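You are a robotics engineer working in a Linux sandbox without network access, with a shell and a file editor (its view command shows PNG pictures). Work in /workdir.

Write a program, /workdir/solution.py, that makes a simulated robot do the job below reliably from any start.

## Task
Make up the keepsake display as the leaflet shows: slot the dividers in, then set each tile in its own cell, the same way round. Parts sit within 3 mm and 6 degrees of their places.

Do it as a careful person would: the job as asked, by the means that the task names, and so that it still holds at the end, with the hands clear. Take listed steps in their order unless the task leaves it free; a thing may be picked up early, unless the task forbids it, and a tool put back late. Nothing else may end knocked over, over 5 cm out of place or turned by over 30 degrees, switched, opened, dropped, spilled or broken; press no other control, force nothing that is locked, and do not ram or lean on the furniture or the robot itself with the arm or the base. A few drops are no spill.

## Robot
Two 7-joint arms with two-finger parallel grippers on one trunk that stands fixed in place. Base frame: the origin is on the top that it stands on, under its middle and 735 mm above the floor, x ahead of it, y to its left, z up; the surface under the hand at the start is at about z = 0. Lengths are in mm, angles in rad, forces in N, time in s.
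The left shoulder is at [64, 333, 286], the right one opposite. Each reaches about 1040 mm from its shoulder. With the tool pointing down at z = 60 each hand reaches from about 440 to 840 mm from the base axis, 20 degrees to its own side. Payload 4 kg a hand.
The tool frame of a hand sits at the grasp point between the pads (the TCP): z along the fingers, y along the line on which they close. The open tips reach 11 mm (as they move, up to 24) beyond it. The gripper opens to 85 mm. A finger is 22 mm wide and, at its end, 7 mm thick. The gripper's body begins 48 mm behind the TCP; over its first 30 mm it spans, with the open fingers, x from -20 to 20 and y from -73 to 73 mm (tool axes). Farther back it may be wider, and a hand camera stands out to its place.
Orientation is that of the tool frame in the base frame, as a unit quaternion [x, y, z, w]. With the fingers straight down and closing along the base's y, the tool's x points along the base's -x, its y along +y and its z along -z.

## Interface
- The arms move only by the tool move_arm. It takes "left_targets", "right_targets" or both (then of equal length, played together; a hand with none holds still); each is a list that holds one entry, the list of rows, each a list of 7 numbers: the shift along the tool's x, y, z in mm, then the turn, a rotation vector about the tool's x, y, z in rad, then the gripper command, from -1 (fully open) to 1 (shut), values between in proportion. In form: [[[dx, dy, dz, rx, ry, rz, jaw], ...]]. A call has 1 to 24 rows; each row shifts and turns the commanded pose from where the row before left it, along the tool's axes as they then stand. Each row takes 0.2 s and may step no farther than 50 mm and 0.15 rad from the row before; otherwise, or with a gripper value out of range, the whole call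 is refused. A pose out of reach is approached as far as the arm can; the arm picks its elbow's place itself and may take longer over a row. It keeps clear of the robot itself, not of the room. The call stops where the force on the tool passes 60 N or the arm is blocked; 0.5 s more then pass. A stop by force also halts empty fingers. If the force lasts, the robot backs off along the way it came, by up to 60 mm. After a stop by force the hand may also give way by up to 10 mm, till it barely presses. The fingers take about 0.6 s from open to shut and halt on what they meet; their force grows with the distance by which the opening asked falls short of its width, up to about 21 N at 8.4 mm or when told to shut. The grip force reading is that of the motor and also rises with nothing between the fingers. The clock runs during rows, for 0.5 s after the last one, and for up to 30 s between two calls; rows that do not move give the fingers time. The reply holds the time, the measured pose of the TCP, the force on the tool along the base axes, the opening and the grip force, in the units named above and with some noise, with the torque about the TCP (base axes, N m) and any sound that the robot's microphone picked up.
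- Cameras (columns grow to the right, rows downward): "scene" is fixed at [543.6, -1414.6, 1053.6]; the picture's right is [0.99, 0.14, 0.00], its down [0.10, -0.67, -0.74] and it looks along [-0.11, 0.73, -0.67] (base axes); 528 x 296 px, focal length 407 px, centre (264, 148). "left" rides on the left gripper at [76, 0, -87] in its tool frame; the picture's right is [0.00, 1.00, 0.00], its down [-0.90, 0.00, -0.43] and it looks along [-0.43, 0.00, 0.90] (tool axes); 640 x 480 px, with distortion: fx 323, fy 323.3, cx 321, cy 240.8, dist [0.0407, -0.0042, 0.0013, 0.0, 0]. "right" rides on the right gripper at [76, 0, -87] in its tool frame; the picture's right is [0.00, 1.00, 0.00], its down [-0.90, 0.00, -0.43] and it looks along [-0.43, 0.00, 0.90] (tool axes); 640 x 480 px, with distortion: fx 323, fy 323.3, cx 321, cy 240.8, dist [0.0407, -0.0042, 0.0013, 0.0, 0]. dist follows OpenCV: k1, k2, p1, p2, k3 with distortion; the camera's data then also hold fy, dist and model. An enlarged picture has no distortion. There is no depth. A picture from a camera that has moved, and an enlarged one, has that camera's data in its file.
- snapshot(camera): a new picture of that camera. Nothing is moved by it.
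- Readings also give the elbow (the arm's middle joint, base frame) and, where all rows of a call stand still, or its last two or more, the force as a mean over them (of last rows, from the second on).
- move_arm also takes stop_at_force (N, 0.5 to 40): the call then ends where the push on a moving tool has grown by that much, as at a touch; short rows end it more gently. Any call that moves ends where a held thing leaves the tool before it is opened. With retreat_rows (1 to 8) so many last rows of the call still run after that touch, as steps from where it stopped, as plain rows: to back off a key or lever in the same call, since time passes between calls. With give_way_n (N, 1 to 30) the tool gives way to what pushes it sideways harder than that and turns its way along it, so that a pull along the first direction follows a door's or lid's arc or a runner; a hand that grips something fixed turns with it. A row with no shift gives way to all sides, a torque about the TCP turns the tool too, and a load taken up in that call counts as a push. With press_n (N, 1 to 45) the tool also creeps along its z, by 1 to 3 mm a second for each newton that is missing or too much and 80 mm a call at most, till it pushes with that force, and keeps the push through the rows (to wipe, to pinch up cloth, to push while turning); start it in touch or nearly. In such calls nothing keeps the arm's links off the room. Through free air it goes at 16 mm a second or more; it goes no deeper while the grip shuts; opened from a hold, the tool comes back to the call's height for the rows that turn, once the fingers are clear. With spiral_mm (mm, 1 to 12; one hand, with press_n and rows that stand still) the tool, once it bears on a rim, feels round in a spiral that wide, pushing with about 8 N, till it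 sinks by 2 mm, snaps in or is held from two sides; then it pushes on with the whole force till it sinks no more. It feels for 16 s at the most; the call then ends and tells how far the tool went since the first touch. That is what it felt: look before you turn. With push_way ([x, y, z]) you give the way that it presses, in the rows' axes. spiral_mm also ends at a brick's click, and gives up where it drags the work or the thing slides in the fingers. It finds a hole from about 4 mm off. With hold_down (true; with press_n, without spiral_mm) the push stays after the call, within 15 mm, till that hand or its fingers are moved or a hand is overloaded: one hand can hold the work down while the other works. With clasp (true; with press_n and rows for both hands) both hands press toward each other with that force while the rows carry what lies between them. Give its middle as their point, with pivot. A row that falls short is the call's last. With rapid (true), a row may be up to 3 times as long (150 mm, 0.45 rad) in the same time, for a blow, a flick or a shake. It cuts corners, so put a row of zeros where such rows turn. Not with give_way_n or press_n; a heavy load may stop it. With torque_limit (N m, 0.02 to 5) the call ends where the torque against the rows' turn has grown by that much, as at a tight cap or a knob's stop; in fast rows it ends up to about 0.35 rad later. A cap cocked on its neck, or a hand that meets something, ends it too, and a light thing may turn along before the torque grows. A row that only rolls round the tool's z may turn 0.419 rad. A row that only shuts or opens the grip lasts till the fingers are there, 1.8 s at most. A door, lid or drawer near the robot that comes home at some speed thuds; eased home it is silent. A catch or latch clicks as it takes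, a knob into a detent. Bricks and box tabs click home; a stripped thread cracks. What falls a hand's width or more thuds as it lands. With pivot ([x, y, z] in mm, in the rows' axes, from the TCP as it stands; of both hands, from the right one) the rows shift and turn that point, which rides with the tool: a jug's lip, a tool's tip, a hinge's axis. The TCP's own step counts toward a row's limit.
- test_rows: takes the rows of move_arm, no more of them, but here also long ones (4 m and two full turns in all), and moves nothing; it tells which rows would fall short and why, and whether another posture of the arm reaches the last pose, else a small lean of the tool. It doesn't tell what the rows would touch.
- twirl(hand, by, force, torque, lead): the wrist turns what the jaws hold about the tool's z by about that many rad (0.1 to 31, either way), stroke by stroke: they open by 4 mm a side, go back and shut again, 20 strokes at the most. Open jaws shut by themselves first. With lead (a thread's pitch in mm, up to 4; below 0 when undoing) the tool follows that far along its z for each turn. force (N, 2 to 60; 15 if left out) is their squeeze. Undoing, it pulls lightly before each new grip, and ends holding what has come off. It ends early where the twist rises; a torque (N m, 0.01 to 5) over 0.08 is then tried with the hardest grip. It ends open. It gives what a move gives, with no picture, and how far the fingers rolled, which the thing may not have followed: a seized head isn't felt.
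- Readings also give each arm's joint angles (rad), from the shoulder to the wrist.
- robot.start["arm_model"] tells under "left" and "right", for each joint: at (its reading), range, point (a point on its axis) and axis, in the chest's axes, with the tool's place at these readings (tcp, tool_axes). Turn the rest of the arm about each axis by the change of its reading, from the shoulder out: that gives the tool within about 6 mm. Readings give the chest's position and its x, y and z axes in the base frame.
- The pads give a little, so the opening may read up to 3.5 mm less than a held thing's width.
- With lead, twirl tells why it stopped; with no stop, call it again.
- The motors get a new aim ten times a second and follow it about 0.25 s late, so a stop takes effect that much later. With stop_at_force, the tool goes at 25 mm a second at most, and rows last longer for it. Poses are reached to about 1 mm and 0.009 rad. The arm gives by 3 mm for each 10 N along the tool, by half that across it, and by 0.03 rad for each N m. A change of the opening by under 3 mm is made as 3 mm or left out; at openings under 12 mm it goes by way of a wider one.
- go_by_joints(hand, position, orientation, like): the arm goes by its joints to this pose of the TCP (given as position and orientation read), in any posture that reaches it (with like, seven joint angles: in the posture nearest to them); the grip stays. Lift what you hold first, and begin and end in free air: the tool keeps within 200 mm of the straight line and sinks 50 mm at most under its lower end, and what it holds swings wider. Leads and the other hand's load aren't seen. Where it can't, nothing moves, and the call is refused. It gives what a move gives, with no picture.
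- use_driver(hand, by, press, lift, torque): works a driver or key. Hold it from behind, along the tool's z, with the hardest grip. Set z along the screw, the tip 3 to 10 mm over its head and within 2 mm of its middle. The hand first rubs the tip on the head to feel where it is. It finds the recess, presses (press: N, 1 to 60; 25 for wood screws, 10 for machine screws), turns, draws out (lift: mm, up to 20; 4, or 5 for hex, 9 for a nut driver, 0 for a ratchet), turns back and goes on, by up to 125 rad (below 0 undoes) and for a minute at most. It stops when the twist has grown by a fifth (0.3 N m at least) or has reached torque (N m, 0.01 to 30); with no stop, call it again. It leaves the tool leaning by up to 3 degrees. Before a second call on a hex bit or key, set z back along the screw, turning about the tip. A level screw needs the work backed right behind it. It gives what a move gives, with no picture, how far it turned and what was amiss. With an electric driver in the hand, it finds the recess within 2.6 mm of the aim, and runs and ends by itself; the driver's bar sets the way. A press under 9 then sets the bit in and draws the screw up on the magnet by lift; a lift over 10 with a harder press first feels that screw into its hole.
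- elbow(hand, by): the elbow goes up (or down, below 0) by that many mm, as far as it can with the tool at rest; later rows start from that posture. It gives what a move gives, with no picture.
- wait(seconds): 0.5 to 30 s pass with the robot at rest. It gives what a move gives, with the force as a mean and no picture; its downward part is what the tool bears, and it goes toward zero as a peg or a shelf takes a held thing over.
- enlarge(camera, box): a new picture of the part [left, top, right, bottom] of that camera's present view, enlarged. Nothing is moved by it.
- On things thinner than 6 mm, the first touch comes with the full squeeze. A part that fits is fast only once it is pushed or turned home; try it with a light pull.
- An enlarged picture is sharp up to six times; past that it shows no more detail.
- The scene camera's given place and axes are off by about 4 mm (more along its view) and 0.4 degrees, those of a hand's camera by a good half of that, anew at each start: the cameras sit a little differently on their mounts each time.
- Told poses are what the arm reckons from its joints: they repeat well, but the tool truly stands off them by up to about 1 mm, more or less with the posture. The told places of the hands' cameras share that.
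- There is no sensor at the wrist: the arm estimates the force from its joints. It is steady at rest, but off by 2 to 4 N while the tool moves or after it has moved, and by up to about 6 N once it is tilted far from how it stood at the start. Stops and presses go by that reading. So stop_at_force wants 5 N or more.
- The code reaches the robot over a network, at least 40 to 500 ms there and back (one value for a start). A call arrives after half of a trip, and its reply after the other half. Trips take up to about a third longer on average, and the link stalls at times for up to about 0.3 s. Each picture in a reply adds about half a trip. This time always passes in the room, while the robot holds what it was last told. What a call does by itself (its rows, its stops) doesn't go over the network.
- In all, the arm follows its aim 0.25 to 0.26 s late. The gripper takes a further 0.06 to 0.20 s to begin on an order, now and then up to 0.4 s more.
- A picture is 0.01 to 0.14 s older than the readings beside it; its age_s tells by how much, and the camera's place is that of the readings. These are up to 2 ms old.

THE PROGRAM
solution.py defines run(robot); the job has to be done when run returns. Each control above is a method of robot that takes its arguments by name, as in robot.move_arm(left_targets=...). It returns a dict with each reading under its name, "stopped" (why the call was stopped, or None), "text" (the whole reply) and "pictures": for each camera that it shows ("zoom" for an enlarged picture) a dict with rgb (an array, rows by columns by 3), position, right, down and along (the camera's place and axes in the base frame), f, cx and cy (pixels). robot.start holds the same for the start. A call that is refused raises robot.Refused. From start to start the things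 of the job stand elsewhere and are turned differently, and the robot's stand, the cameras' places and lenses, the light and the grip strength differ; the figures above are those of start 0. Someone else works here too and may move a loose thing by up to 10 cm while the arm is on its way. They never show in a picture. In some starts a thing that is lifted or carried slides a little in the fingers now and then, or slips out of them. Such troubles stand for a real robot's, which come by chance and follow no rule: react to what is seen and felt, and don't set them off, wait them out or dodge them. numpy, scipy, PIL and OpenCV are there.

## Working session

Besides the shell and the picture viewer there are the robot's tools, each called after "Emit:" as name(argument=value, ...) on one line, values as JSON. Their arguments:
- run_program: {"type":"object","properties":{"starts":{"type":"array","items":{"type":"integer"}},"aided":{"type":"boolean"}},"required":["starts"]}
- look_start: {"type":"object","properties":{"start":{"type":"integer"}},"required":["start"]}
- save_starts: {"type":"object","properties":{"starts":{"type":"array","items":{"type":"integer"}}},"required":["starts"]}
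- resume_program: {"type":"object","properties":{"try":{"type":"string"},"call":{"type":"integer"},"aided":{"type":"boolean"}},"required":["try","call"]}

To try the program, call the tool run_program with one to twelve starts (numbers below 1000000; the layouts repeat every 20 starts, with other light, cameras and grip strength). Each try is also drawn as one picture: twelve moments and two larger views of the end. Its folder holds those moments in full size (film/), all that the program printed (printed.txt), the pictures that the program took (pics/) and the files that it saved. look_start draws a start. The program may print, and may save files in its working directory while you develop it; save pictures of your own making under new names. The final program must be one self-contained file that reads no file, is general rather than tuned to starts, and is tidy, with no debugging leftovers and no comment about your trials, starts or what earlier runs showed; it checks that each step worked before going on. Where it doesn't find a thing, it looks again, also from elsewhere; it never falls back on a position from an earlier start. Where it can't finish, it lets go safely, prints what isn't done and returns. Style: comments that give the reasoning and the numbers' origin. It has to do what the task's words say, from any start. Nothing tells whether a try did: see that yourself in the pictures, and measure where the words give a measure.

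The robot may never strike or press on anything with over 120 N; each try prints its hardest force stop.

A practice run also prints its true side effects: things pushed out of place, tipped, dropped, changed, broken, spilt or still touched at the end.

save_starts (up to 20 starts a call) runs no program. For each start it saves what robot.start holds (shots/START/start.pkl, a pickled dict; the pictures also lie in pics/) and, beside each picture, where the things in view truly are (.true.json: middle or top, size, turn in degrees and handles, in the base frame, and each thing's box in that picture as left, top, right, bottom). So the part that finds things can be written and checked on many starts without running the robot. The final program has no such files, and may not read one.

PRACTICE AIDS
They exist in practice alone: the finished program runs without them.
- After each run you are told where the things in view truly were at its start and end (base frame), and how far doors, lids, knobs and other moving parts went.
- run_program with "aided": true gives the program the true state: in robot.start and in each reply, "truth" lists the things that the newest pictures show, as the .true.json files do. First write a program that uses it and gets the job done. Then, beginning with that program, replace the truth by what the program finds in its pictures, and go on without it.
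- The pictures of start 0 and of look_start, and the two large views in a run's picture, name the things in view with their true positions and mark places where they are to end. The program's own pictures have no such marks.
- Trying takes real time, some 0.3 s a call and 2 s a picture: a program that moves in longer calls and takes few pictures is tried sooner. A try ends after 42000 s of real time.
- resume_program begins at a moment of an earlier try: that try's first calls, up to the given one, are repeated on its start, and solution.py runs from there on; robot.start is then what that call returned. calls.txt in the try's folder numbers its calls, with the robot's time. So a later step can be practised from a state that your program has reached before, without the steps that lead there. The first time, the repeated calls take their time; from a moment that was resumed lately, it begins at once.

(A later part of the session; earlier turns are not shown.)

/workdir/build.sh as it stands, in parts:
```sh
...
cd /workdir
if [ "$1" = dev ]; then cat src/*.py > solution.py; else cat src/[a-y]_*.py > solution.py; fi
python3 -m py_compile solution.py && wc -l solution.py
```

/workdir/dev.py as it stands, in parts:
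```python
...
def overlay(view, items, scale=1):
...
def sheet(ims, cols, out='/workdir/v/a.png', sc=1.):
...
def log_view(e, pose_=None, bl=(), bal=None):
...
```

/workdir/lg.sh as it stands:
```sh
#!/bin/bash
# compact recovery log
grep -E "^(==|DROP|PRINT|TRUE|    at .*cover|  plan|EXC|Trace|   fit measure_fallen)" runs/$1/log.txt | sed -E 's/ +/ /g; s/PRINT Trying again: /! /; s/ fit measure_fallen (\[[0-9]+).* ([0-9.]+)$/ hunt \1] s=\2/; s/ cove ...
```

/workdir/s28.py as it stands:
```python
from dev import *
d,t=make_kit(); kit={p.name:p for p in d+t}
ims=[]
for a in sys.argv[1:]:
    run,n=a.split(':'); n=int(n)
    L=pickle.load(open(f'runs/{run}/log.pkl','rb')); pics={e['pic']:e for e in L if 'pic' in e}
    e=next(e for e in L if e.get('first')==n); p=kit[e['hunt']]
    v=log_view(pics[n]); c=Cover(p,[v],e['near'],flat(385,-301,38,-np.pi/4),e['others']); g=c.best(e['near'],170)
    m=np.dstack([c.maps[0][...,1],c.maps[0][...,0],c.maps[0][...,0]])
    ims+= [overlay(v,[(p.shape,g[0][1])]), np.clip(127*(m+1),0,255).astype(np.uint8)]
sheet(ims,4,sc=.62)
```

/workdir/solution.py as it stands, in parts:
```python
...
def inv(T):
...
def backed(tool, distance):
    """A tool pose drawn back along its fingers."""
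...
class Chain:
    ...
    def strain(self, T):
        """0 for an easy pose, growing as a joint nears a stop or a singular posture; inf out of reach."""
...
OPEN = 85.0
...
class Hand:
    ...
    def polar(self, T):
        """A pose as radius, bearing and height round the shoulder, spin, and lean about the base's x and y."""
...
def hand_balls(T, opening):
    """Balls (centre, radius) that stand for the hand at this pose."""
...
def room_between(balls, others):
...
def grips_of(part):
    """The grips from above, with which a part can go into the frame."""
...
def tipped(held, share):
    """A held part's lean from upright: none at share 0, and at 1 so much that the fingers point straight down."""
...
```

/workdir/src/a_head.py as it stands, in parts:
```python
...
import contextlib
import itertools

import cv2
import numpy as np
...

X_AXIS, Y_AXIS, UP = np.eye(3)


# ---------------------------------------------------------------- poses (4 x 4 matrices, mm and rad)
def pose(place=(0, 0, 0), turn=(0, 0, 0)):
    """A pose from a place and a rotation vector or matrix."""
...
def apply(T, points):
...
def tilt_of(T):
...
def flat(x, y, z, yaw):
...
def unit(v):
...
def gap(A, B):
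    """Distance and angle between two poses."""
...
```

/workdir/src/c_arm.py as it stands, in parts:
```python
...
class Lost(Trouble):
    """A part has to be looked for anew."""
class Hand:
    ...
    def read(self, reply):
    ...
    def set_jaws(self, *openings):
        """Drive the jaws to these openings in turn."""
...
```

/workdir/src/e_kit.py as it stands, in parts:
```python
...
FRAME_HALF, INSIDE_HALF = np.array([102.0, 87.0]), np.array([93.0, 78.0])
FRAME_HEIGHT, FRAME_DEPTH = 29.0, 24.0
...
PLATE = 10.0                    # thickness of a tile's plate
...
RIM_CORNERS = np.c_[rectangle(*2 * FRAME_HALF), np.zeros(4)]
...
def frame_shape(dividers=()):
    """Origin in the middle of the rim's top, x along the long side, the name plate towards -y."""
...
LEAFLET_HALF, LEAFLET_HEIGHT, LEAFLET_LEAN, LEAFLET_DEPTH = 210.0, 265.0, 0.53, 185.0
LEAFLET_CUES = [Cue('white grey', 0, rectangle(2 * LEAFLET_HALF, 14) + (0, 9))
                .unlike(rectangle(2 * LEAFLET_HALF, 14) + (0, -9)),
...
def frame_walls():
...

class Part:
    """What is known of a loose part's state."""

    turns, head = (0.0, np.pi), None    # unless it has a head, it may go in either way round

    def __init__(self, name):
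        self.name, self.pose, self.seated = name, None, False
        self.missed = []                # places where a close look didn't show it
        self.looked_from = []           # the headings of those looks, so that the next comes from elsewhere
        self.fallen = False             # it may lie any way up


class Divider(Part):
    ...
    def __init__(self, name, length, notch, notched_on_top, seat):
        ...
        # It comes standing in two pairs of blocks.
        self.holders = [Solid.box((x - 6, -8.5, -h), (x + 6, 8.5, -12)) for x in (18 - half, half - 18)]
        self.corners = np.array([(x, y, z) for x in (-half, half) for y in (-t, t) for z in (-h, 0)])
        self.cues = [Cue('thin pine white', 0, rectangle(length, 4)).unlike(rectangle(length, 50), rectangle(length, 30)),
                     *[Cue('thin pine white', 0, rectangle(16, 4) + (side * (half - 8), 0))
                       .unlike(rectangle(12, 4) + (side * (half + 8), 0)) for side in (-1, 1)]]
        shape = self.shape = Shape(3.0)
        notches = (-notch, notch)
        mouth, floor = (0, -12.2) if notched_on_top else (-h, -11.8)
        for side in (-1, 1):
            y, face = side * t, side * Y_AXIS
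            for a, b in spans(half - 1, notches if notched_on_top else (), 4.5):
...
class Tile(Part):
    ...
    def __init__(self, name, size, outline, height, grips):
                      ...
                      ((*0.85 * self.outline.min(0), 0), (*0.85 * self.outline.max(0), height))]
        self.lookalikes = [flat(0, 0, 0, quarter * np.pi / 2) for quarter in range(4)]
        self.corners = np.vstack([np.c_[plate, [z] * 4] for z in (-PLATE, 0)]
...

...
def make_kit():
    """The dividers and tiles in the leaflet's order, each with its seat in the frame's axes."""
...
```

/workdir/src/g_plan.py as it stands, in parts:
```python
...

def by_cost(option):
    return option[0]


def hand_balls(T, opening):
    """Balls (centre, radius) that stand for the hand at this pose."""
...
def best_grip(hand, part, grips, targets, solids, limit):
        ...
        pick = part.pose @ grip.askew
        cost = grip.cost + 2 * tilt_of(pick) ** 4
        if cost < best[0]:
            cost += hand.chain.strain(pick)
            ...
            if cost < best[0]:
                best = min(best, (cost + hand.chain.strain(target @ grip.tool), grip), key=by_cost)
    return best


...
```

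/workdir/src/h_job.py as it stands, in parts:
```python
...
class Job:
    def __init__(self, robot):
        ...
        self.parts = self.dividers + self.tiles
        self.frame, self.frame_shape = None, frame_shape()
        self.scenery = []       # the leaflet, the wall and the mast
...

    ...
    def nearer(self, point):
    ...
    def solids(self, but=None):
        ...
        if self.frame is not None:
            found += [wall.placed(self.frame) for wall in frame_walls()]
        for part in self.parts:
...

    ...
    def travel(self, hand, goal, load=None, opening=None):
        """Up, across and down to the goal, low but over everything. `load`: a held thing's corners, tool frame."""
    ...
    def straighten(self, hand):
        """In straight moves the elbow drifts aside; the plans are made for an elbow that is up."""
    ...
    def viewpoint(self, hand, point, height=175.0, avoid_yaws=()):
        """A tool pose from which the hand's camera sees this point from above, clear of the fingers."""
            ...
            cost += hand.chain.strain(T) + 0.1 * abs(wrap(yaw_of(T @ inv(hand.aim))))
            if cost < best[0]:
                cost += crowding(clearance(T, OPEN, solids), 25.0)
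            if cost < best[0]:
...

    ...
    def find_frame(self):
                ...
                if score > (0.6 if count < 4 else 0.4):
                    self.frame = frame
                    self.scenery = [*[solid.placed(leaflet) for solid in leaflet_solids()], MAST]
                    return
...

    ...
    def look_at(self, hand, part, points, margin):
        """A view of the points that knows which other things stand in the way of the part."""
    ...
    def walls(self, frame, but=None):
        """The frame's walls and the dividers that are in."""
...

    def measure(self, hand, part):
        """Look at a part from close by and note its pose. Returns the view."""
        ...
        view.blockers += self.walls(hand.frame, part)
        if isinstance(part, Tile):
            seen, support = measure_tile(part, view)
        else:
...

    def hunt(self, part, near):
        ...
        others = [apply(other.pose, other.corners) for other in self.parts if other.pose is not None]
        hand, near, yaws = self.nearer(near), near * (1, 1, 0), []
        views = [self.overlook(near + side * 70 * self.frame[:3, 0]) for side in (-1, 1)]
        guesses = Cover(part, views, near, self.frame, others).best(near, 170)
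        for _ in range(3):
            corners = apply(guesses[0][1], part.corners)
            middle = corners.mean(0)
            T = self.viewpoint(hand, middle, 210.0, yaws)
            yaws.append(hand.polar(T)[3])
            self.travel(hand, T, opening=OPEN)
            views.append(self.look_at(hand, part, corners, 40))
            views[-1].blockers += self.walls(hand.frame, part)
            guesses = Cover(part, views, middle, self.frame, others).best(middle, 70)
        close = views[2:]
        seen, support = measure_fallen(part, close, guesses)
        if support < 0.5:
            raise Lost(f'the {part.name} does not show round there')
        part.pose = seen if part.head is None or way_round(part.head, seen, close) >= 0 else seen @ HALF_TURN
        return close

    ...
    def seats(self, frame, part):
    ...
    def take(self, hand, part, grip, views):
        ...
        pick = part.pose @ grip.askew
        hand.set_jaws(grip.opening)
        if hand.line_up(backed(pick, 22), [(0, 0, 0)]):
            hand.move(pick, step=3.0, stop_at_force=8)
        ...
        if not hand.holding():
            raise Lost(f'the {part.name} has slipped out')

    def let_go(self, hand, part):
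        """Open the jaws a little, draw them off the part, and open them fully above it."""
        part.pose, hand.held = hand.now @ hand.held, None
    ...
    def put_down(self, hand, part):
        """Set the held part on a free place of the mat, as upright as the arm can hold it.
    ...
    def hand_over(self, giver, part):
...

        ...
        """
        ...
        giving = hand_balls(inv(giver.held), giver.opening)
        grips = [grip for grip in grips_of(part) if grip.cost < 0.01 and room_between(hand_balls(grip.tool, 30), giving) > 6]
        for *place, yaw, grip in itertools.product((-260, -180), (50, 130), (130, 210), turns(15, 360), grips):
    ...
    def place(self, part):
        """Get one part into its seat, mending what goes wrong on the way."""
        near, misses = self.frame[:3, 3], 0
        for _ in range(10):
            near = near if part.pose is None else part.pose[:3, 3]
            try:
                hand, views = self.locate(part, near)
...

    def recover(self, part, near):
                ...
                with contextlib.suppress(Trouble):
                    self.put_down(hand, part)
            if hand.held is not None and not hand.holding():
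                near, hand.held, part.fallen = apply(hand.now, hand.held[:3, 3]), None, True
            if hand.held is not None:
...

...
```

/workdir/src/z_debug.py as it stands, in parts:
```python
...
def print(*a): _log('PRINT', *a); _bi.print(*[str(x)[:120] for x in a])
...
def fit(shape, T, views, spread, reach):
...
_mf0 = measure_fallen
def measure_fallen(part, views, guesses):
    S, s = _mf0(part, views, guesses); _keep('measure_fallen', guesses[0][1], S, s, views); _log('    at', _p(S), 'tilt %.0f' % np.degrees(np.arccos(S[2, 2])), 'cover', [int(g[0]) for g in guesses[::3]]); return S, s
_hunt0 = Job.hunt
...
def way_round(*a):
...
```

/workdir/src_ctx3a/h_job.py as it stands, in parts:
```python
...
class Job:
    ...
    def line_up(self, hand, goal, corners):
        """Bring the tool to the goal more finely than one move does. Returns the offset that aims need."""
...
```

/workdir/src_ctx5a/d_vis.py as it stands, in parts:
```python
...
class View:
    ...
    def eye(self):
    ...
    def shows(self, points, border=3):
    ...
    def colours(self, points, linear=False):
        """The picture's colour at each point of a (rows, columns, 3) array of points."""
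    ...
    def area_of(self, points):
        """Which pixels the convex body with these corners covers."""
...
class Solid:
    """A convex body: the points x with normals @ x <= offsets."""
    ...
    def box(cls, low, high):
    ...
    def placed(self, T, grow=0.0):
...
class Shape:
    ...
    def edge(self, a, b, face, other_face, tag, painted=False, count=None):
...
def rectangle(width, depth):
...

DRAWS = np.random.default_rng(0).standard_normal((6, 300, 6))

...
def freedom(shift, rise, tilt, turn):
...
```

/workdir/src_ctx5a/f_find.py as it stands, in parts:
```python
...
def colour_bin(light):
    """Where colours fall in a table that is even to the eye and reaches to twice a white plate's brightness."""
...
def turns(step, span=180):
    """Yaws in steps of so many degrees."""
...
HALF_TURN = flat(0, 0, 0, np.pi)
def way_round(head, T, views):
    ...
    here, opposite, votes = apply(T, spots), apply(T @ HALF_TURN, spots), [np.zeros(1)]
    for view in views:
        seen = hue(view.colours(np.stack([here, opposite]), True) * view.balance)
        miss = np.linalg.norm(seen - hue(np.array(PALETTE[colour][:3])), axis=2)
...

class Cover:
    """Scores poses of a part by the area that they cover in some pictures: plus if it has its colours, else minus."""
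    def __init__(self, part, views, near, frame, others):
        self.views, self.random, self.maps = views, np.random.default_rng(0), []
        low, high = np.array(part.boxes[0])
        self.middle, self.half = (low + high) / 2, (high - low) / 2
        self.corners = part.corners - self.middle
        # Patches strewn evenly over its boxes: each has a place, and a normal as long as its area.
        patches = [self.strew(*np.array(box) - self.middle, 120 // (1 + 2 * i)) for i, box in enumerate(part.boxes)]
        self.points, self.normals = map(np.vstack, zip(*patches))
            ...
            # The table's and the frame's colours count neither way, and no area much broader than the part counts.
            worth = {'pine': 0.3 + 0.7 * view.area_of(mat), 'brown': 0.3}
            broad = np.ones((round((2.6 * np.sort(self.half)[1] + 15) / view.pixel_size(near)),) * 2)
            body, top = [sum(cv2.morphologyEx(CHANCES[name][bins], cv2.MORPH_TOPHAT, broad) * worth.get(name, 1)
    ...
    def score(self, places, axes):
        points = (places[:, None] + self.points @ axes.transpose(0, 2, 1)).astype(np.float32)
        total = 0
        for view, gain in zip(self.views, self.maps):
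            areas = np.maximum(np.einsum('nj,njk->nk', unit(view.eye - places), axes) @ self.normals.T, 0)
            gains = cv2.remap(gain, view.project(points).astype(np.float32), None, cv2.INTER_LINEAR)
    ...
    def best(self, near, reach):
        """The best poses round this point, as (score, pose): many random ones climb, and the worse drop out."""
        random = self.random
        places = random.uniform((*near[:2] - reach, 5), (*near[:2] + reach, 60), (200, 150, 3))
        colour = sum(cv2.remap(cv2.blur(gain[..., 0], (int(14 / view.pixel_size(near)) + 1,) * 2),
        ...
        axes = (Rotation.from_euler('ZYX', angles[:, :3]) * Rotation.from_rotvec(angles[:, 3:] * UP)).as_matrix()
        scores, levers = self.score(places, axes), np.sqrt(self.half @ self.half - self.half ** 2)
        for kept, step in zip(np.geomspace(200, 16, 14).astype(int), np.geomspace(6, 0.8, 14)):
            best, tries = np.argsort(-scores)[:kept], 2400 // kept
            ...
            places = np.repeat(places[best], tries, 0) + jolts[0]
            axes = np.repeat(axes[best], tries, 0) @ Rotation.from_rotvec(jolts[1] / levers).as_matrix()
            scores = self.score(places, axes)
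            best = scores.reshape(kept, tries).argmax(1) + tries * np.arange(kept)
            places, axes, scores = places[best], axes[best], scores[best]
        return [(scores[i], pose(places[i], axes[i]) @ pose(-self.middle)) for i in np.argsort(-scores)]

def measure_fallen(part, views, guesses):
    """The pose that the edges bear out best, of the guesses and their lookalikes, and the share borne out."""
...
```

View /workdir/v/a.png

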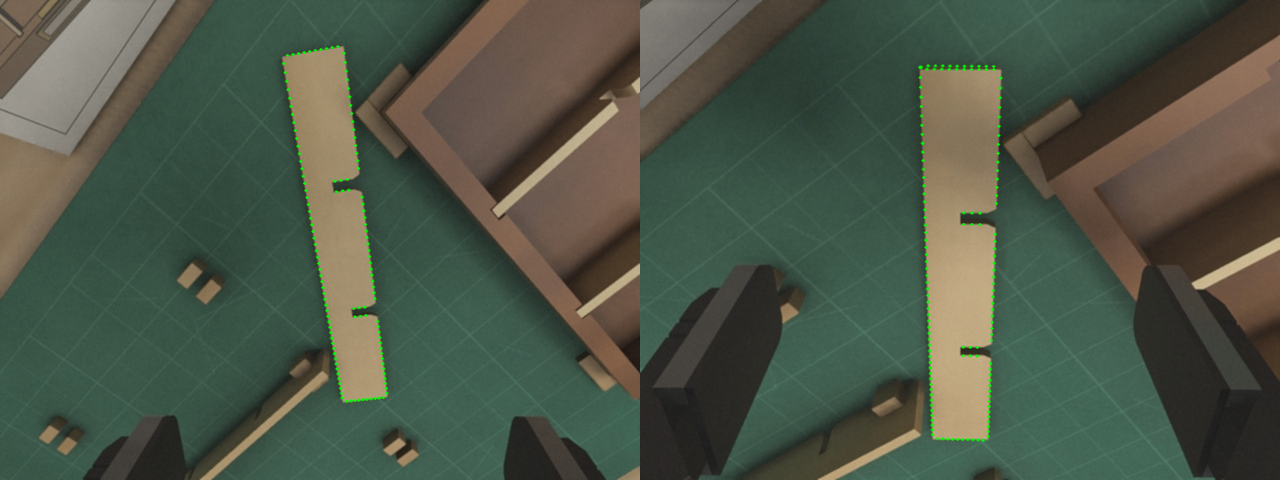

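```bash
cd /workdir && python3 - <<'E'
def sub(f, old, new, count=1):
    s=open(f).read(); assert old in s, (f, old[:60]); open(f,'w').write(s.replace(old,new,count))
H='src/h_job.py'; G='src/g_plan.py'; K='src/e_kit.py'; F='src/f_find.py'
sub(K,'''class Part:''','''def frame_brackets():
    """The low blocks on the board that hold the frame's corners."""
    return [Solid.box((-16, -16, 0), (16, 16, 6)).placed(pose((*corner, -FRAME_HEIGHT)))
            for corner in rectangle(*2 * FRAME_HALF - 16)]


class Part:''')
sub(H,"found += [wall.placed(self.frame) for wall in frame_walls()]","found += [solid.placed(self.frame) for solid in frame_walls() + frame_brackets()]")
sub(K,"        self.fallen = False ","        self.failed = []                # tool poses with which it could not be taken\n        self.fallen = False ")
sub(G,"        cost = grip.cost + 2 * tilt_of(pick) ** 4\n","""        repeats = sum(gap(pick, T)[0] < 6 and abs(pick[:3, 1] @ T[:3, 1]) > 0.97 for T in part.failed)
        cost = grip.cost + 2 * tilt_of(pick) ** 4 + repeats
""")
sub(H,"""        hand.set_jaws(grip.opening)
        if hand.line_up(backed""","""        part.failed.append(pick)        # till it is up
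        hand.set_jaws(grip.opening)
        if hand.line_up(backed""")
sub(H,"""            raise Lost(f'the {part.name} has slipped out')

    def let_go""","""            raise Lost(f'the {part.name} has slipped out')
        part.failed.clear()

    def let_go""")
sub(H,"""        near, misses = self.frame[:3, 3], 0
        for _ in range(10):
            near = near if part.pose is None else part.pose[:3, 3]
""","""        near, misses = (self.frame if part.pose is None else part.pose)[:3, 3], 0
        for _ in range(12):
""")
sub(H,"""                    self.put_down(hand, part)
            if hand.held""","""                    self.put_down(hand, part)
                    near = part.pose[:3, 3]
            if hand.held""")
sub(K,"self.lookalikes = [flat(0, 0, 0, quarter * np.pi / 2) for quarter in range(4)]","""self.lookalikes = [side @ flat(0, 0, 0, quarter * np.pi / 2) for quarter in range(4)
                           for side in (np.eye(4), pose((0, 0, -PLATE), (np.pi, 0, 0)))]""")
E
cat > s32.py <<'E'
from dev import *
from multiprocessing import Pool
d,t=make_kit(); kit={p.name:p for p in d+t}; F=flat(385,-301,38,-np.pi/4)
def do(run):
    out=[]
    L=pickle.load(open(f'runs/{run}/log.pkl','rb')); pics={e['pic']:e for e in L if 'pic' in e}
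    for i,e in enumerate(L):
        if 'hunt' not in e: continue
        tr=next((x for x in L[i:] if 'truth' in x),None); f=next((x for x in L[i:] if x.get('who')=='measure_fallen'),None)
        if tr is None or f is None: continue
        p=kit[e['hunt']]; key=p.name if isinstance(p,Divider) else p.name.split()[-1]; near=e['near']*(1,1,0)
        cs=[x for x in tr['truth'] if key in x['name'] and all(np.linalg.norm(o.mean(0)[:2]-x['centre'][:2])>6 or abs(o[:,2].max()-x['centre'][2]-12)>4 for o in e['others'])]
        if not cs: continue
        c=min(cs,key=lambda x:np.linalg.norm(x['centre'][:2]-near[:2]))
        if np.linalg.norm(c['centre'][:2]-near[:2])>170: continue
        wide=[log_view(pics[k]) for k in range(e['first'],f['n'][0])]
        g=Cover(p,wide,near,F,e['others']).best(near,170); err=np.linalg.norm(apply(g[0][1],p.corners).mean(0)[:2]-c['centre'][:2])
        out.append(('W',err<35,f"{run}:{e['first']} {p.name} wide {g[0][0]:.0f} err {err:.0f}"))
        mid=apply(f['T0'],p.corners).mean(0)
        if np.linalg.norm(c['centre'][:2]-mid[:2])>50: continue
        vs=[log_view(pics[k],P,b) for k,P,b in zip(f['n'],f['poses'],f['bl'])]
        t0=time.time(); g=Cover(p,wide+vs,mid,F,e['others']).best(mid,70); T,s=measure_fallen(p,vs,g)
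        tilt=np.degrees(np.arccos(T[2,2])); ok=abs(tilt-c['tilt'])<6 and s>.5
        out.append(('C',ok,f"{run}:{f['n'][0]} {p.name} s {s:.2f} tilt {tilt:.0f} true {c['tilt']} guess {np.degrees(np.arccos(g[0][1][2,2])):.0f} {time.time()-t0:.0f}s"))
    return out
if __name__=='__main__':
    runs=sys.argv[1:] or [r.split('/')[-1] for r in sorted(glob.glob('runs/01[6-9]_*')+glob.glob('runs/02[0-9]_*'))]
    R=sum(Pool(4).map(do,runs),[])
    for k,ok,txt in R:
        if not ok: print(k,txt)
    for k in 'WC': print(k,sum(ok for kk,ok,_ in R if kk==k),'of',sum(kk==k for kk,_,_ in R))
E
nproc; export OMP_NUM_THREADS=1; time python3 s32.py
```

```text
2
C 016_start13:59 star s 0.76 tilt 180 true 0 guess 14 30s
C 016_start13:71 heart s 0.79 tilt 180 true 0 guess 11 27s
W 016_start7:35 short divider wide 1350 err 242
C 016_start7:48 house s 0.76 tilt 178 true 0 guess 8 35s
C 016_start7:72 heart s 0.83 tilt 179 true 0 guess 6 22s
W 016_start8:22 long divider wide 3127 err 68
C 016_start8:71 heart s 0.88 tilt 179 true 0 guess 7 21s
C 017_start7:57 short divider s 0.84 tilt 173 true 0 guess 172 9s
C 017_start7:138 thimble s 0.68 tilt 177 true 0 guess 2 12s
C 017_start7:154 star s 0.71 tilt 168 true 13 guess 6 27s
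C 017_start7:176 photo s 0.40 tilt 161 true 49 guess 34 21s
C 017_start7:186 photo s 0.40 tilt 171 true 49 guess 26 22s
C 017_start7:201 photo s 0.31 tilt 145 true 49 guess 37 23s
C 017_start7:213 photo s 0.67 tilt 131 true 49 guess 43 25s
C 017_start7:229 heart s 0.90 tilt 180 true 0 guess 13 15s
W 017_start7:233 heart wide 814 err 245
C 017_start7:256 heart s 0.84 tilt 179 true 0 guess 7 12s
W 017_start7:302 cork wide 71 err 176
W 017_start7:317 cork wide 85 err 85
W 017_start7:332 cork wide 27 err 184
C 017_start7:349 cork s 0.74 tilt 78 true 113 guess 102 3s
W 017_start7:363 cork wide 29 err 149
W 68 of 75
C 48 of 63
real	7m6.774s
user	10m31.688s
sys	0m9.413s
```

```bash
cd /workdir && python3 - <<'E'
def between(f, a, b, new):
    s=open(f).read(); i=s.index(a); j=s.index(b,i) if b else len(s); open(f,'w').write(s[:i]+new+s[j:])
def sub(f, old, new, count=1):
    s=open(f).read(); assert old in s, (f, old[:60]); open(f,'w').write(s.replace(old,new,count))
F='src/f_find.py'
sub(F,'''            worth = {'pine': 0.3 + 0.7 * view.area_of(mat), 'brown': 0.3}
''','''            on_mat = view.area_of(mat)
            worth = {'pine': 0.3 + 0.7 * on_mat, 'brown': 0.3 + 0.7 * (on_mat & ~view.area_of(box))}
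''')
sub(F,'''        for view in views:
            bins = colour_bin(view.light''','''        box = apply(frame, np.vstack([1.05 * RIM_CORNERS, 1.05 * RIM_CORNERS - FRAME_HEIGHT * UP]))
        for view in views:
            bins = colour_bin(view.light''')
E
sed -i "s/c=Cover(p,\[v\],e\['near'\],/e['near']=e['near']*(1,1,0); c=Cover(p,[v,log_view(pics[n+1])][:1+(run>'017')],e['near'],/" s28.py
python3 s28.py 017_start7:302 017_start7:317 017_start7:233 017_start7:174
```

```text
(no output)
```

View /workdir/v/a.png

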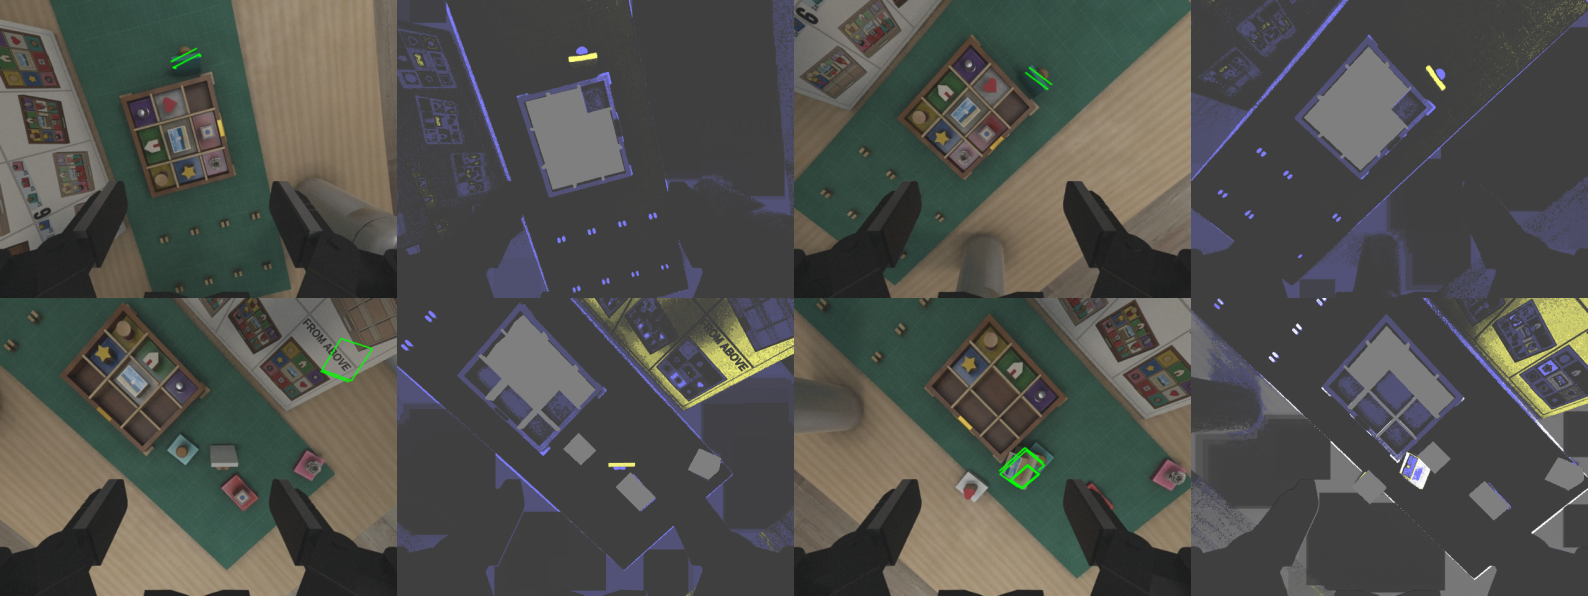

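```bash
cd /workdir && python3 - <<'E'
def between(f, a, b, new):
    s=open(f).read(); i=s.index(a); j=s.index(b,i) if b else len(s); open(f,'w').write(s[:i]+new+s[j:])
def sub(f, old, new, count=1):
    s=open(f).read(); assert old in s, (f, old[:60]); open(f,'w').write(s.replace(old,new,count))
F='src/f_find.py'; H='src/h_job.py'; K='src/e_kit.py'
sub(F,'''        total = 0
        for view, gain in zip(self.views, self.maps):
            areas = np.maximum(''','''        # Faces that are turned down lie in deep shade, where colours tell little.
        lit, total = np.clip(0.6 + axes[:, 2] @ unit(self.normals).T, 0.15, 1), 0
        for view, gain in zip(self.views, self.maps):
            areas = lit * np.maximum(''')
sub(K,'''LEAFLET_CUES = [''','''LEAFLET_CORNERS = [(x, z * LEAFLET_LEAN, z) for x in (-LEAFLET_HALF, LEAFLET_HALF) for z in (0, LEAFLET_HEIGHT)]
LEAFLET_CUES = [''')
sub(H,"                    self.frame = frame\n","                    self.frame, self.leaflet = frame, leaflet\n")
sub(H,"self.frame, self.frame_shape = None, frame_shape()","self.frame, self.frame_shape, self.leaflet = None, frame_shape(), None")
sub(H,"""        hand, near, yaws = self.nearer(near), near * (1, 1, 0), []""","""        others.append(apply(self.leaflet, LEAFLET_CORNERS))
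        hand, near, yaws = self.nearer(near), near * (1, 1, 0), []""")
sub(H,"""            guesses = Cover(part, views, middle, self.frame, others).best(middle, 70)
        close = views[2:]
        seen, support = measure_fallen(part, close, guesses)""","""            cover = Cover(part, views, middle, self.frame, others)
            guesses = cover.best(middle, 70)
        close = views[2:]
        seen, support = measure_fallen(part, close, cover, guesses)""")
between(F,"def measure_fallen(",None,'''def measure_fallen(part, views, cover, guesses):
    """The best of the poses that the edges suggest near the guesses, and the share of edges that bear it out."""
    turn, tried, found = 3 / np.abs(part.corners).max(), [], []

    def merit(T, support):
        # Upside down, a part shows so few edges that they are easily borne out; it has to earn that pose.
        covered = cover.score(apply(T, cover.middle)[None], T[None, :3, :3])[0] / max(guesses[0][0], 100)
        return support + 0.3 * covered - 0.2 * min(T[2, 2], 0) ** 4

    for _, guess in guesses:
        if len(tried) < 3 * len(part.lookalikes) and all(np.dot(gap(guess, other), (1, 20)) > 4 for other in tried):
            for seed in (guess @ lookalike for lookalike in part.lookalikes):
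                tried.append(seed)
                if apply(seed, part.corners)[:, 2].min() > -8:
                    found.append(fit(part.shape, seed, views, freedom(2.5, 2.5, 0.12, turn), 7))
    # The likeliest get a second and third fit, which takes them further than one can reach.
    for _ in range(2):
        found = sorted(found, key=lambda option: -merit(*option))[:4]
        found += [fit(part.shape, T, views, freedom(2, 2, 0.1, turn), 5) for T, _ in found]
    return max(found, key=lambda option: merit(*option), default=(None, 0.0))
''')
sub('src/z_debug.py','''def measure_fallen(part, views, guesses):
    S, s = _mf0(part, views, guesses);''','''def measure_fallen(part, views, cover, guesses):
    S, s = _mf0(part, views, cover, guesses);''')
sub('s32.py',"g=Cover(p,wide+vs,mid,F,e['others']).best(mid,70); T,s=measure_fallen(p,vs,g)","cv=Cover(p,wide+vs,mid,F,e['others']); g=cv.best(mid,70); T,s=measure_fallen(p,vs,cv,g)")
sub('s32.py',"        wide=[","        e['others']=e['others']+[apply(F@pose((0,195,-38)),LEAFLET_CORNERS)]\n        wide=[")
sub('s32.py',"Pool(4)","Pool(2)")
sub('s32.py',"        tilt=np","""        if isinstance(p,Divider): out.append(('D',False,'%.0f:%.2f'%(c['tilt'],s-fit(p.shape,T@p.lookalikes[1],vs,freedom(1,1,.03,.01),3)[1])))
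        tilt=np""")
sub('s32.py',"        if not ok: print(k,txt)","        if not ok and k!='D': print(k,txt)\n    print(*[txt for k,_,txt in R if k=='D'])")
E
export OMP_NUM_THREADS=1; time python3 s32.py
```

```text
W 016_start7:35 short divider wide 1319 err 250
W 016_start8:22 long divider wide 3700 err 69
C 017_start7:176 photo s 0.19 tilt 31 true 49 guess 26 5s
C 017_start7:186 photo s 0.25 tilt 19 true 49 guess 32 4s
C 017_start7:201 photo s 0.21 tilt 6 true 49 guess 29 4s
C 017_start7:213 photo s 0.32 tilt 37 true 49 guess 31 4s
W 017_start7:233 heart wide 738 err 245
C 017_start7:319 cork s 0.40 tilt 86 true 113 guess 76 3s
90:0.05 90:0.02 90:0.03 130:0.07 115:0.06 90:0.07 90:0.07 90:0.07 60:0.04 90:0.08 121:0.08 90:0.06 90:0.03 104:0.07 104:0.07 104:0.06 104:0.07 90:0.08 90:0.07 91:0.05 60:0.06 90:0.05 0:0.12 90:0.07
W 72 of 75
C 58 of 63
real	2m51.215s
user	4m5.240s
sys	0m7.789s
```

```bash
cd /workdir && python3 - <<'E'
def between(f, a, b, new):
    s=open(f).read(); i=s.index(a); j=s.index(b,i) if b else len(s); open(f,'w').write(s[:i]+new+s[j:])
def sub(f, old, new, count=1):
    s=open(f).read(); assert old in s, (f, old[:60]); open(f,'w').write(s.replace(old,new,count))
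F='src/f_find.py'; H='src/h_job.py'; K='src/e_kit.py'
between(F,"def measure_fallen(",None,'''def measure_fallen(part, views, cover, guess):
    """The best pose that the edges suggest near the guess or its lookalikes, and the share of edges borne out."""
    turn, random, best = 3 / np.abs(part.corners).max(), np.random.default_rng(0), (-np.inf, guess, 0.0)
    covered = lambda T: cover.score(apply(T, cover.middle)[None], T[None, :3, :3])[0]
    most = max(covered(guess), 100)

    def fitted(T):
        T, support = fit(part.shape, T, views, freedom(2.5, 2.5, 0.12, turn), 7)
        # Upside down, a part shows so few edges that they are easily borne out; it has to earn that pose.
        return support + 0.3 * covered(T) / most - 0.2 * min(T[2, 2], 0) ** 4, T, support

    # The colours may leave its lean 20 degrees off, further than a fit reaches: so it starts from all round.
    for count in range(25):
        jolt = min(count, 5) / 5 * random.standard_normal((2, 3))
        start = guess @ pose(cover.middle + 3 * jolt[0], 8 * jolt[1] / cover.levers) @ pose(-cover.middle)
        seeds = [start @ other for other in part.lookalikes if apply(start @ other, part.corners)[:, 2].min() > -12]
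        if seeds:
            best = max(best, fitted(max(map(fitted, seeds), key=by_cost)[1]), key=by_cost)
        if count >= 2 and best[2] > 0.65:
            break
    return best[1:]


def way_up(divider, T, views):
    """Above 0 if a divider's notches are where pose T has them, below 0 if they are in its other edge."""
    votes = 0.0
    for view, (sign, side) in itertools.product(views, zip((1, -1), divider.lookalikes)):
        points = apply(T @ side, divider.notch_spots + np.multiply.outer((-7, 0, 7), X_AXIS)[:, None])
        left, notch, right = np.log(view.colours(points, True) + 1)
        contrast = np.minimum(np.linalg.norm(notch - left, axis=1), np.linalg.norm(notch - right, axis=1))
        votes += sign * contrast[view.shows(points).all(0)].sum()
    return votes
''')
sub(F,"        scores, levers = self.score(places, axes), np.sqrt(self.half @ self.half - self.half ** 2)\n","        scores = self.score(places, axes)\n")
sub(F,"jolts[1] / levers","jolts[1] / self.levers")
sub(F,"        self.corners = part.corners - self.middle\n","        self.corners = part.corners - self.middle\n        self.levers = np.sqrt(self.half @ self.half - self.half ** 2)       # its reach from each of its axes\n")
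sub(F,'''"""The best poses round this point, as (score, pose): many random ones climb, and the worse drop out."""''','''"""The best pose round this point: many random ones climb, and the worse drop out."""''')
sub(F,"        return [(scores[i], pose(places[i], axes[i]) @ pose(-self.middle)) for i in np.argsort(-scores)]","        return pose(places[scores.argmax()], axes[scores.argmax()]) @ pose(-self.middle)")
sub(K,"        mouth, floor = (0, -12.2) if notched_on_top else (-h, -11.8)\n","        mouth, floor = (0, -12.2) if notched_on_top else (-h, -11.8)\n        self.notch_spots = np.array([(x, 0, z) for x in notches for z in np.linspace(mouth, floor, 7)[1:-2]])\n")
s=open(H).read()
s=s.replace("guesses = Cover(part, views, near","guess = Cover(part, views, near").replace("apply(guesses[0][1], part.corners)","apply(guess, part.corners)").replace("guesses = cover.best","guess = cover.best").replace("close, cover, guesses)","close, cover, guess)")
s=s.replace("""        part.pose = seen if part.head is None or way_round(part.head, seen, close) >= 0 else seen @ HALF_TURN
""","""        if isinstance(part, Divider) and way_up(part, seen, close) < 0:
            seen = seen @ part.lookalikes[1]
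        part.pose = seen if part.head is None or way_round(part.head, seen, close) >= 0 else seen @ HALF_TURN
""")
open(H,'w').write(s)
sub('src/g_plan.py','''def by_cost(option):
    return option[0]


''','')
sub('src/a_head.py','''X_AXIS, Y_AXIS, UP = np.eye(3)
''','''X_AXIS, Y_AXIS, UP = np.eye(3)
first_item = operator.itemgetter(0)     # options are tuples that begin with their cost or merit
''')
sub('src/a_head.py','import itertools\n','import itertools\nimport operator\n')
import glob
for f in glob.glob('src/*.py'):
    s=open(f).read(); open(f,'w').write(s.replace('key=by_cost','key=first_item'))
s=open('src/z_debug.py').read(); s=s.replace("guesses[0][1]","guesses").replace("[int(g[0]) for g in guesses[::3]]","way_up(part, S, views) if isinstance(part, Divider) else ''"); open('src/z_debug.py','w').write(s)
s=open('s32.py').read(); s=s.replace("g[0][1]","g").replace("{g[0][0]:.0f} ","").replace("s-fit(p.shape,T@p.lookalikes[1],vs,freedom(1,1,.03,.01),3)[1]","way_up(p,T,vs)"); open('s32.py','w').write(s)
s=open('s28.py').read(); s=s.replace("g[0][1]","g"); open('s28.py','w').write(s)
E
export OMP_NUM_THREADS=1; time python3 s32.py
```

```text
W 016_start7:35 short divider wide err 250
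W 016_start8:22 long divider wide err 69
C 017_start7:176 photo s 0.30 tilt 15 true 49 guess 26 24s
C 017_start7:201 photo s 0.37 tilt 124 true 49 guess 29 20s
C 017_start7:213 photo s 0.30 tilt 9 true 49 guess 31 23s
W 017_start7:233 heart wide err 245
C 017_start7:319 cork s 0.47 tilt 68 true 113 guess 76 11s
90:113.58 90:77.51 90:85.11 130:86.49 115:112.59 90:84.76 90:95.31 90:113.75 60:73.31 90:105.56 121:86.08 90:85.24 90:90.85 104:90.41 104:93.06 104:92.88 104:91.97 90:84.06 90:84.12 91:94.68 60:58.15 90:77.55 0:1.27 90:92.40
W 72 of 75
C 59 of 63
real	4m2.311s
user	5m6.552s
sys	0m7.490s
```

```bash
cd /workdir && sed -i 's/way_up(part, seen, close) < 0/way_up(part, seen, close) < -10/' src/h_job.py && cat > s33.py <<'E'
from dev import *
d,t=make_kit(); kit={p.name:p for p in d+t}; F=flat(385,-301,38,-np.pi/4)
run='017_start7'; L=pickle.load(open(f'runs/{run}/log.pkl','rb')); pics={e['pic']:e for e in L if 'pic' in e}
fs={e['n'][0]:e for e in L if e.get('who')=='measure_fallen'}; hs={e['first']+2:e for e in L if 'hunt' in e}
ims=[]
for n,good in ((176,213),(319,365)):
    f=fs[n]; p=kit[f['part']]; vs=[log_view(pics[k],P,b) for k,P,b in zip(f['n'],f['poses'],f['bl'])]; T=fs[good]['T']
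    mid=apply(T,p.corners).mean(0); cv=Cover(p,[log_view(pics[k]) for k in (n-2,n-1)]+vs,mid,F,hs[n]['others']); g=cv.best(mid,70)
    sc=lambda T: cv.score(apply(T,cv.middle)[None],T[None,:3,:3])[0]
    print(sc(g),sc(T),fit(p.shape,T,vs,freedom(1,1,.02,.02),3)[1])
    ims+=[overlay(v,[(p.shape,T)]) for v in vs]+[np.clip(127*(np.dstack([cv.maps[3][...,1],cv.maps[3][...,0],cv.maps[3][...,0]])+1),0,255).astype(np.uint8)]
sheet(ims,4,sc=.6)
E
python3 s33.py
```

```text
2395.9892549728816 1732.5286436052552 0.6215118418193135
321.264366306782 -135.53152606781998 0.5479575450345084
```

View /workdir/v/a.png

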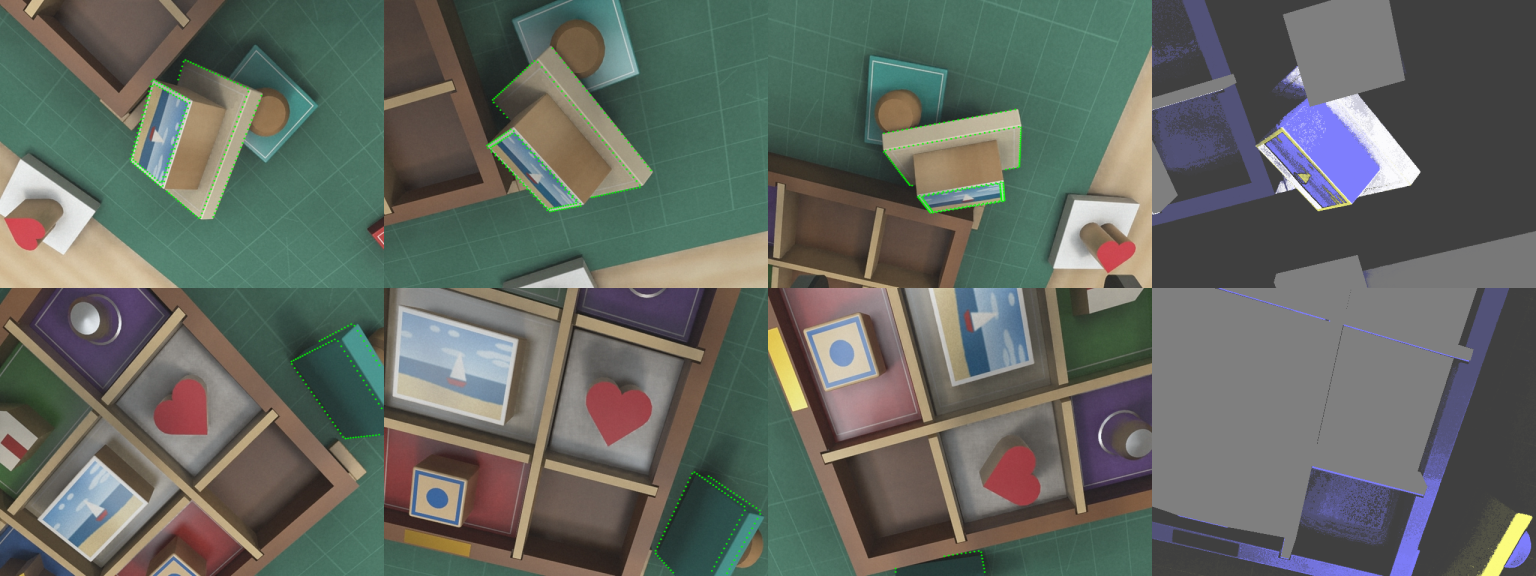

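```bash
cd /workdir && python3 - <<'E'
def between(f, a, b, new):
    s=open(f).read(); i=s.index(a); j=s.index(b,i) if b else len(s); open(f,'w').write(s[:i]+new+s[j:])
def sub(f, old, new, count=1):
    s=open(f).read(); assert old in s, (f, old[:60]); open(f,'w').write(s.replace(old,new,count))
F='src/f_find.py'; H='src/h_job.py'; K='src/e_kit.py'
sub('src/d_vis.py',"DRAWS = np.random.default_rng(0).standard_normal((6, 300, 6))","RANDOM = np.random.default_rng(0)\nDRAWS = RANDOM.standard_normal((6, 300, 6))")
s=open(F).read(); i=s.index('class Cover'); t=s[i:]
t=t.replace("self.views, self.random, self.maps = views, np.random.default_rng(0), []","self.views, self.maps = views, []").replace("        random = self.random\n","")
t=t.replace("turn, random, best = 3 / np.abs(part.corners).max(), np.random.default_rng(0), (","turn, best = 3 / np.abs(part.corners).max(), (")
t=t.replace(" random.uniform"," RANDOM.uniform").replace(" random.standard"," RANDOM.standard")
open(F,'w').write(s[:i]+t)
sub(H,"hand, near, yaws = self.nearer(near), near * (1, 1, 0), []","hand, near = self.nearer(near), near * (1, 1, 0)")
sub(H,"""            T = self.viewpoint(hand, middle, 210.0, yaws)
            yaws.append(hand.polar(T)[3])
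            self.travel(hand, T, opening=OPEN)
            views.append(self.look_at(hand, part, corners, 40))
            views[-1].blockers += self.walls(hand.frame, part)
""","""            views.append(self.look_closely(hand, part, guess, 210.0, 40))
""")
sub(H,"""            corners = apply(guess, part.corners)
            middle = corners.mean(0)
""","""            middle = apply(guess, part.corners).mean(0)
""")
between(H,"    def measure(self, hand, part):","        if isinstance(part, Tile):\n            seen, support = measure_tile",'''    def look_closely(self, hand, part, T, height, margin):
        """A view of the part at T from another side than the last two."""
        self.straighten(hand)
        corners = apply(T, part.corners)
        tool = self.viewpoint(hand, np.array([*corners.mean(0)[:2], T[2, 3]]), height, part.looked_from[-2:])
        part.looked_from.append(hand.polar(tool)[3])
        self.travel(hand, tool, opening=OPEN)
        view = self.look_at(hand, part, corners, margin)
        view.blockers += self.walls(hand.frame, part)
        return view

    def measure(self, hand, part):
        """Look at an upright part from close by and note its pose. Returns the view."""
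        view = self.look_closely(hand, part, part.pose, 175.0, 28)
''')
between(H,"        grips = [grip for grip in grips_of(part) if grip.cost < 0.01","            if cost < best[0]:\n                cost += taker",'''        grips = [(grip.cost + min(5, *[taker.chain.strain(seat @ grip.tool) for seat in self.seats(self.frame, part)]), grip)
                 for grip in grips_of(part) if grip.cost < 0.3 and room_between(hand_balls(grip.tool, 30), giving) > 6]
        for (cost, grip), *place, yaw in itertools.product(grips, (-260, -180), (50, 130), (130, 210), turns(15, 360)):
            T = self.frame @ flat(*place, yaw) @ tipped(giver.held, 0.5)
            offer, wait = T @ inv(giver.held), backed(T @ grip.tool, 110)
            if cost < best[0]:
                cost += giver.chain.strain(offer)
''')
E
python3 s30.py | head -12; ./build.sh dev && cat exp/slip.py >> solution.py && python3 -m py_compile solution.py
```

```text
(-275, -80, -27, 90, 0) left (True, np.float64(24.0), 0.4, 'tilt 0') 0.3s
   travel left [ 261. -105.  255.] tilt 45 strain 0.62 bad on way 0 9
   swing right [ 293. -224.  331.] tilt 46 strain 0.06 room 70 [-0.48 -0.03  0.    2.14 -0.7   1.49  0.51]
   2.9s
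(-275, -80, -27, -90, 0) right None 0.4s
(-275, -115, -17, 90, 0) left (True, np.float64(24.0), 0.4, 'tilt 0') 0.3s
   travel left [252. -48. 255.] tilt 45 strain 0.82 bad on way 0 17
   swing right [360. -77. 332.] tilt 45 strain 0.14 room 55 [ 0.25  0.48  0.    1.44 -0.6   1.75 -2.32]
   3.0s
(-275, -115, -17, -90, 0) left (True, np.float64(24.0), 0.4, 'tilt 0') 0.5s
   travel left [ 333. -114.  255.] tilt 45 strain 0.77 bad on way 0 31
   swing right [ 293. -223.  332.] tilt 45 strain 0.06 room 60 [-0.45 -0.04  0.    2.12 -0.69  1.49  0.67]
1997 solution.py
```

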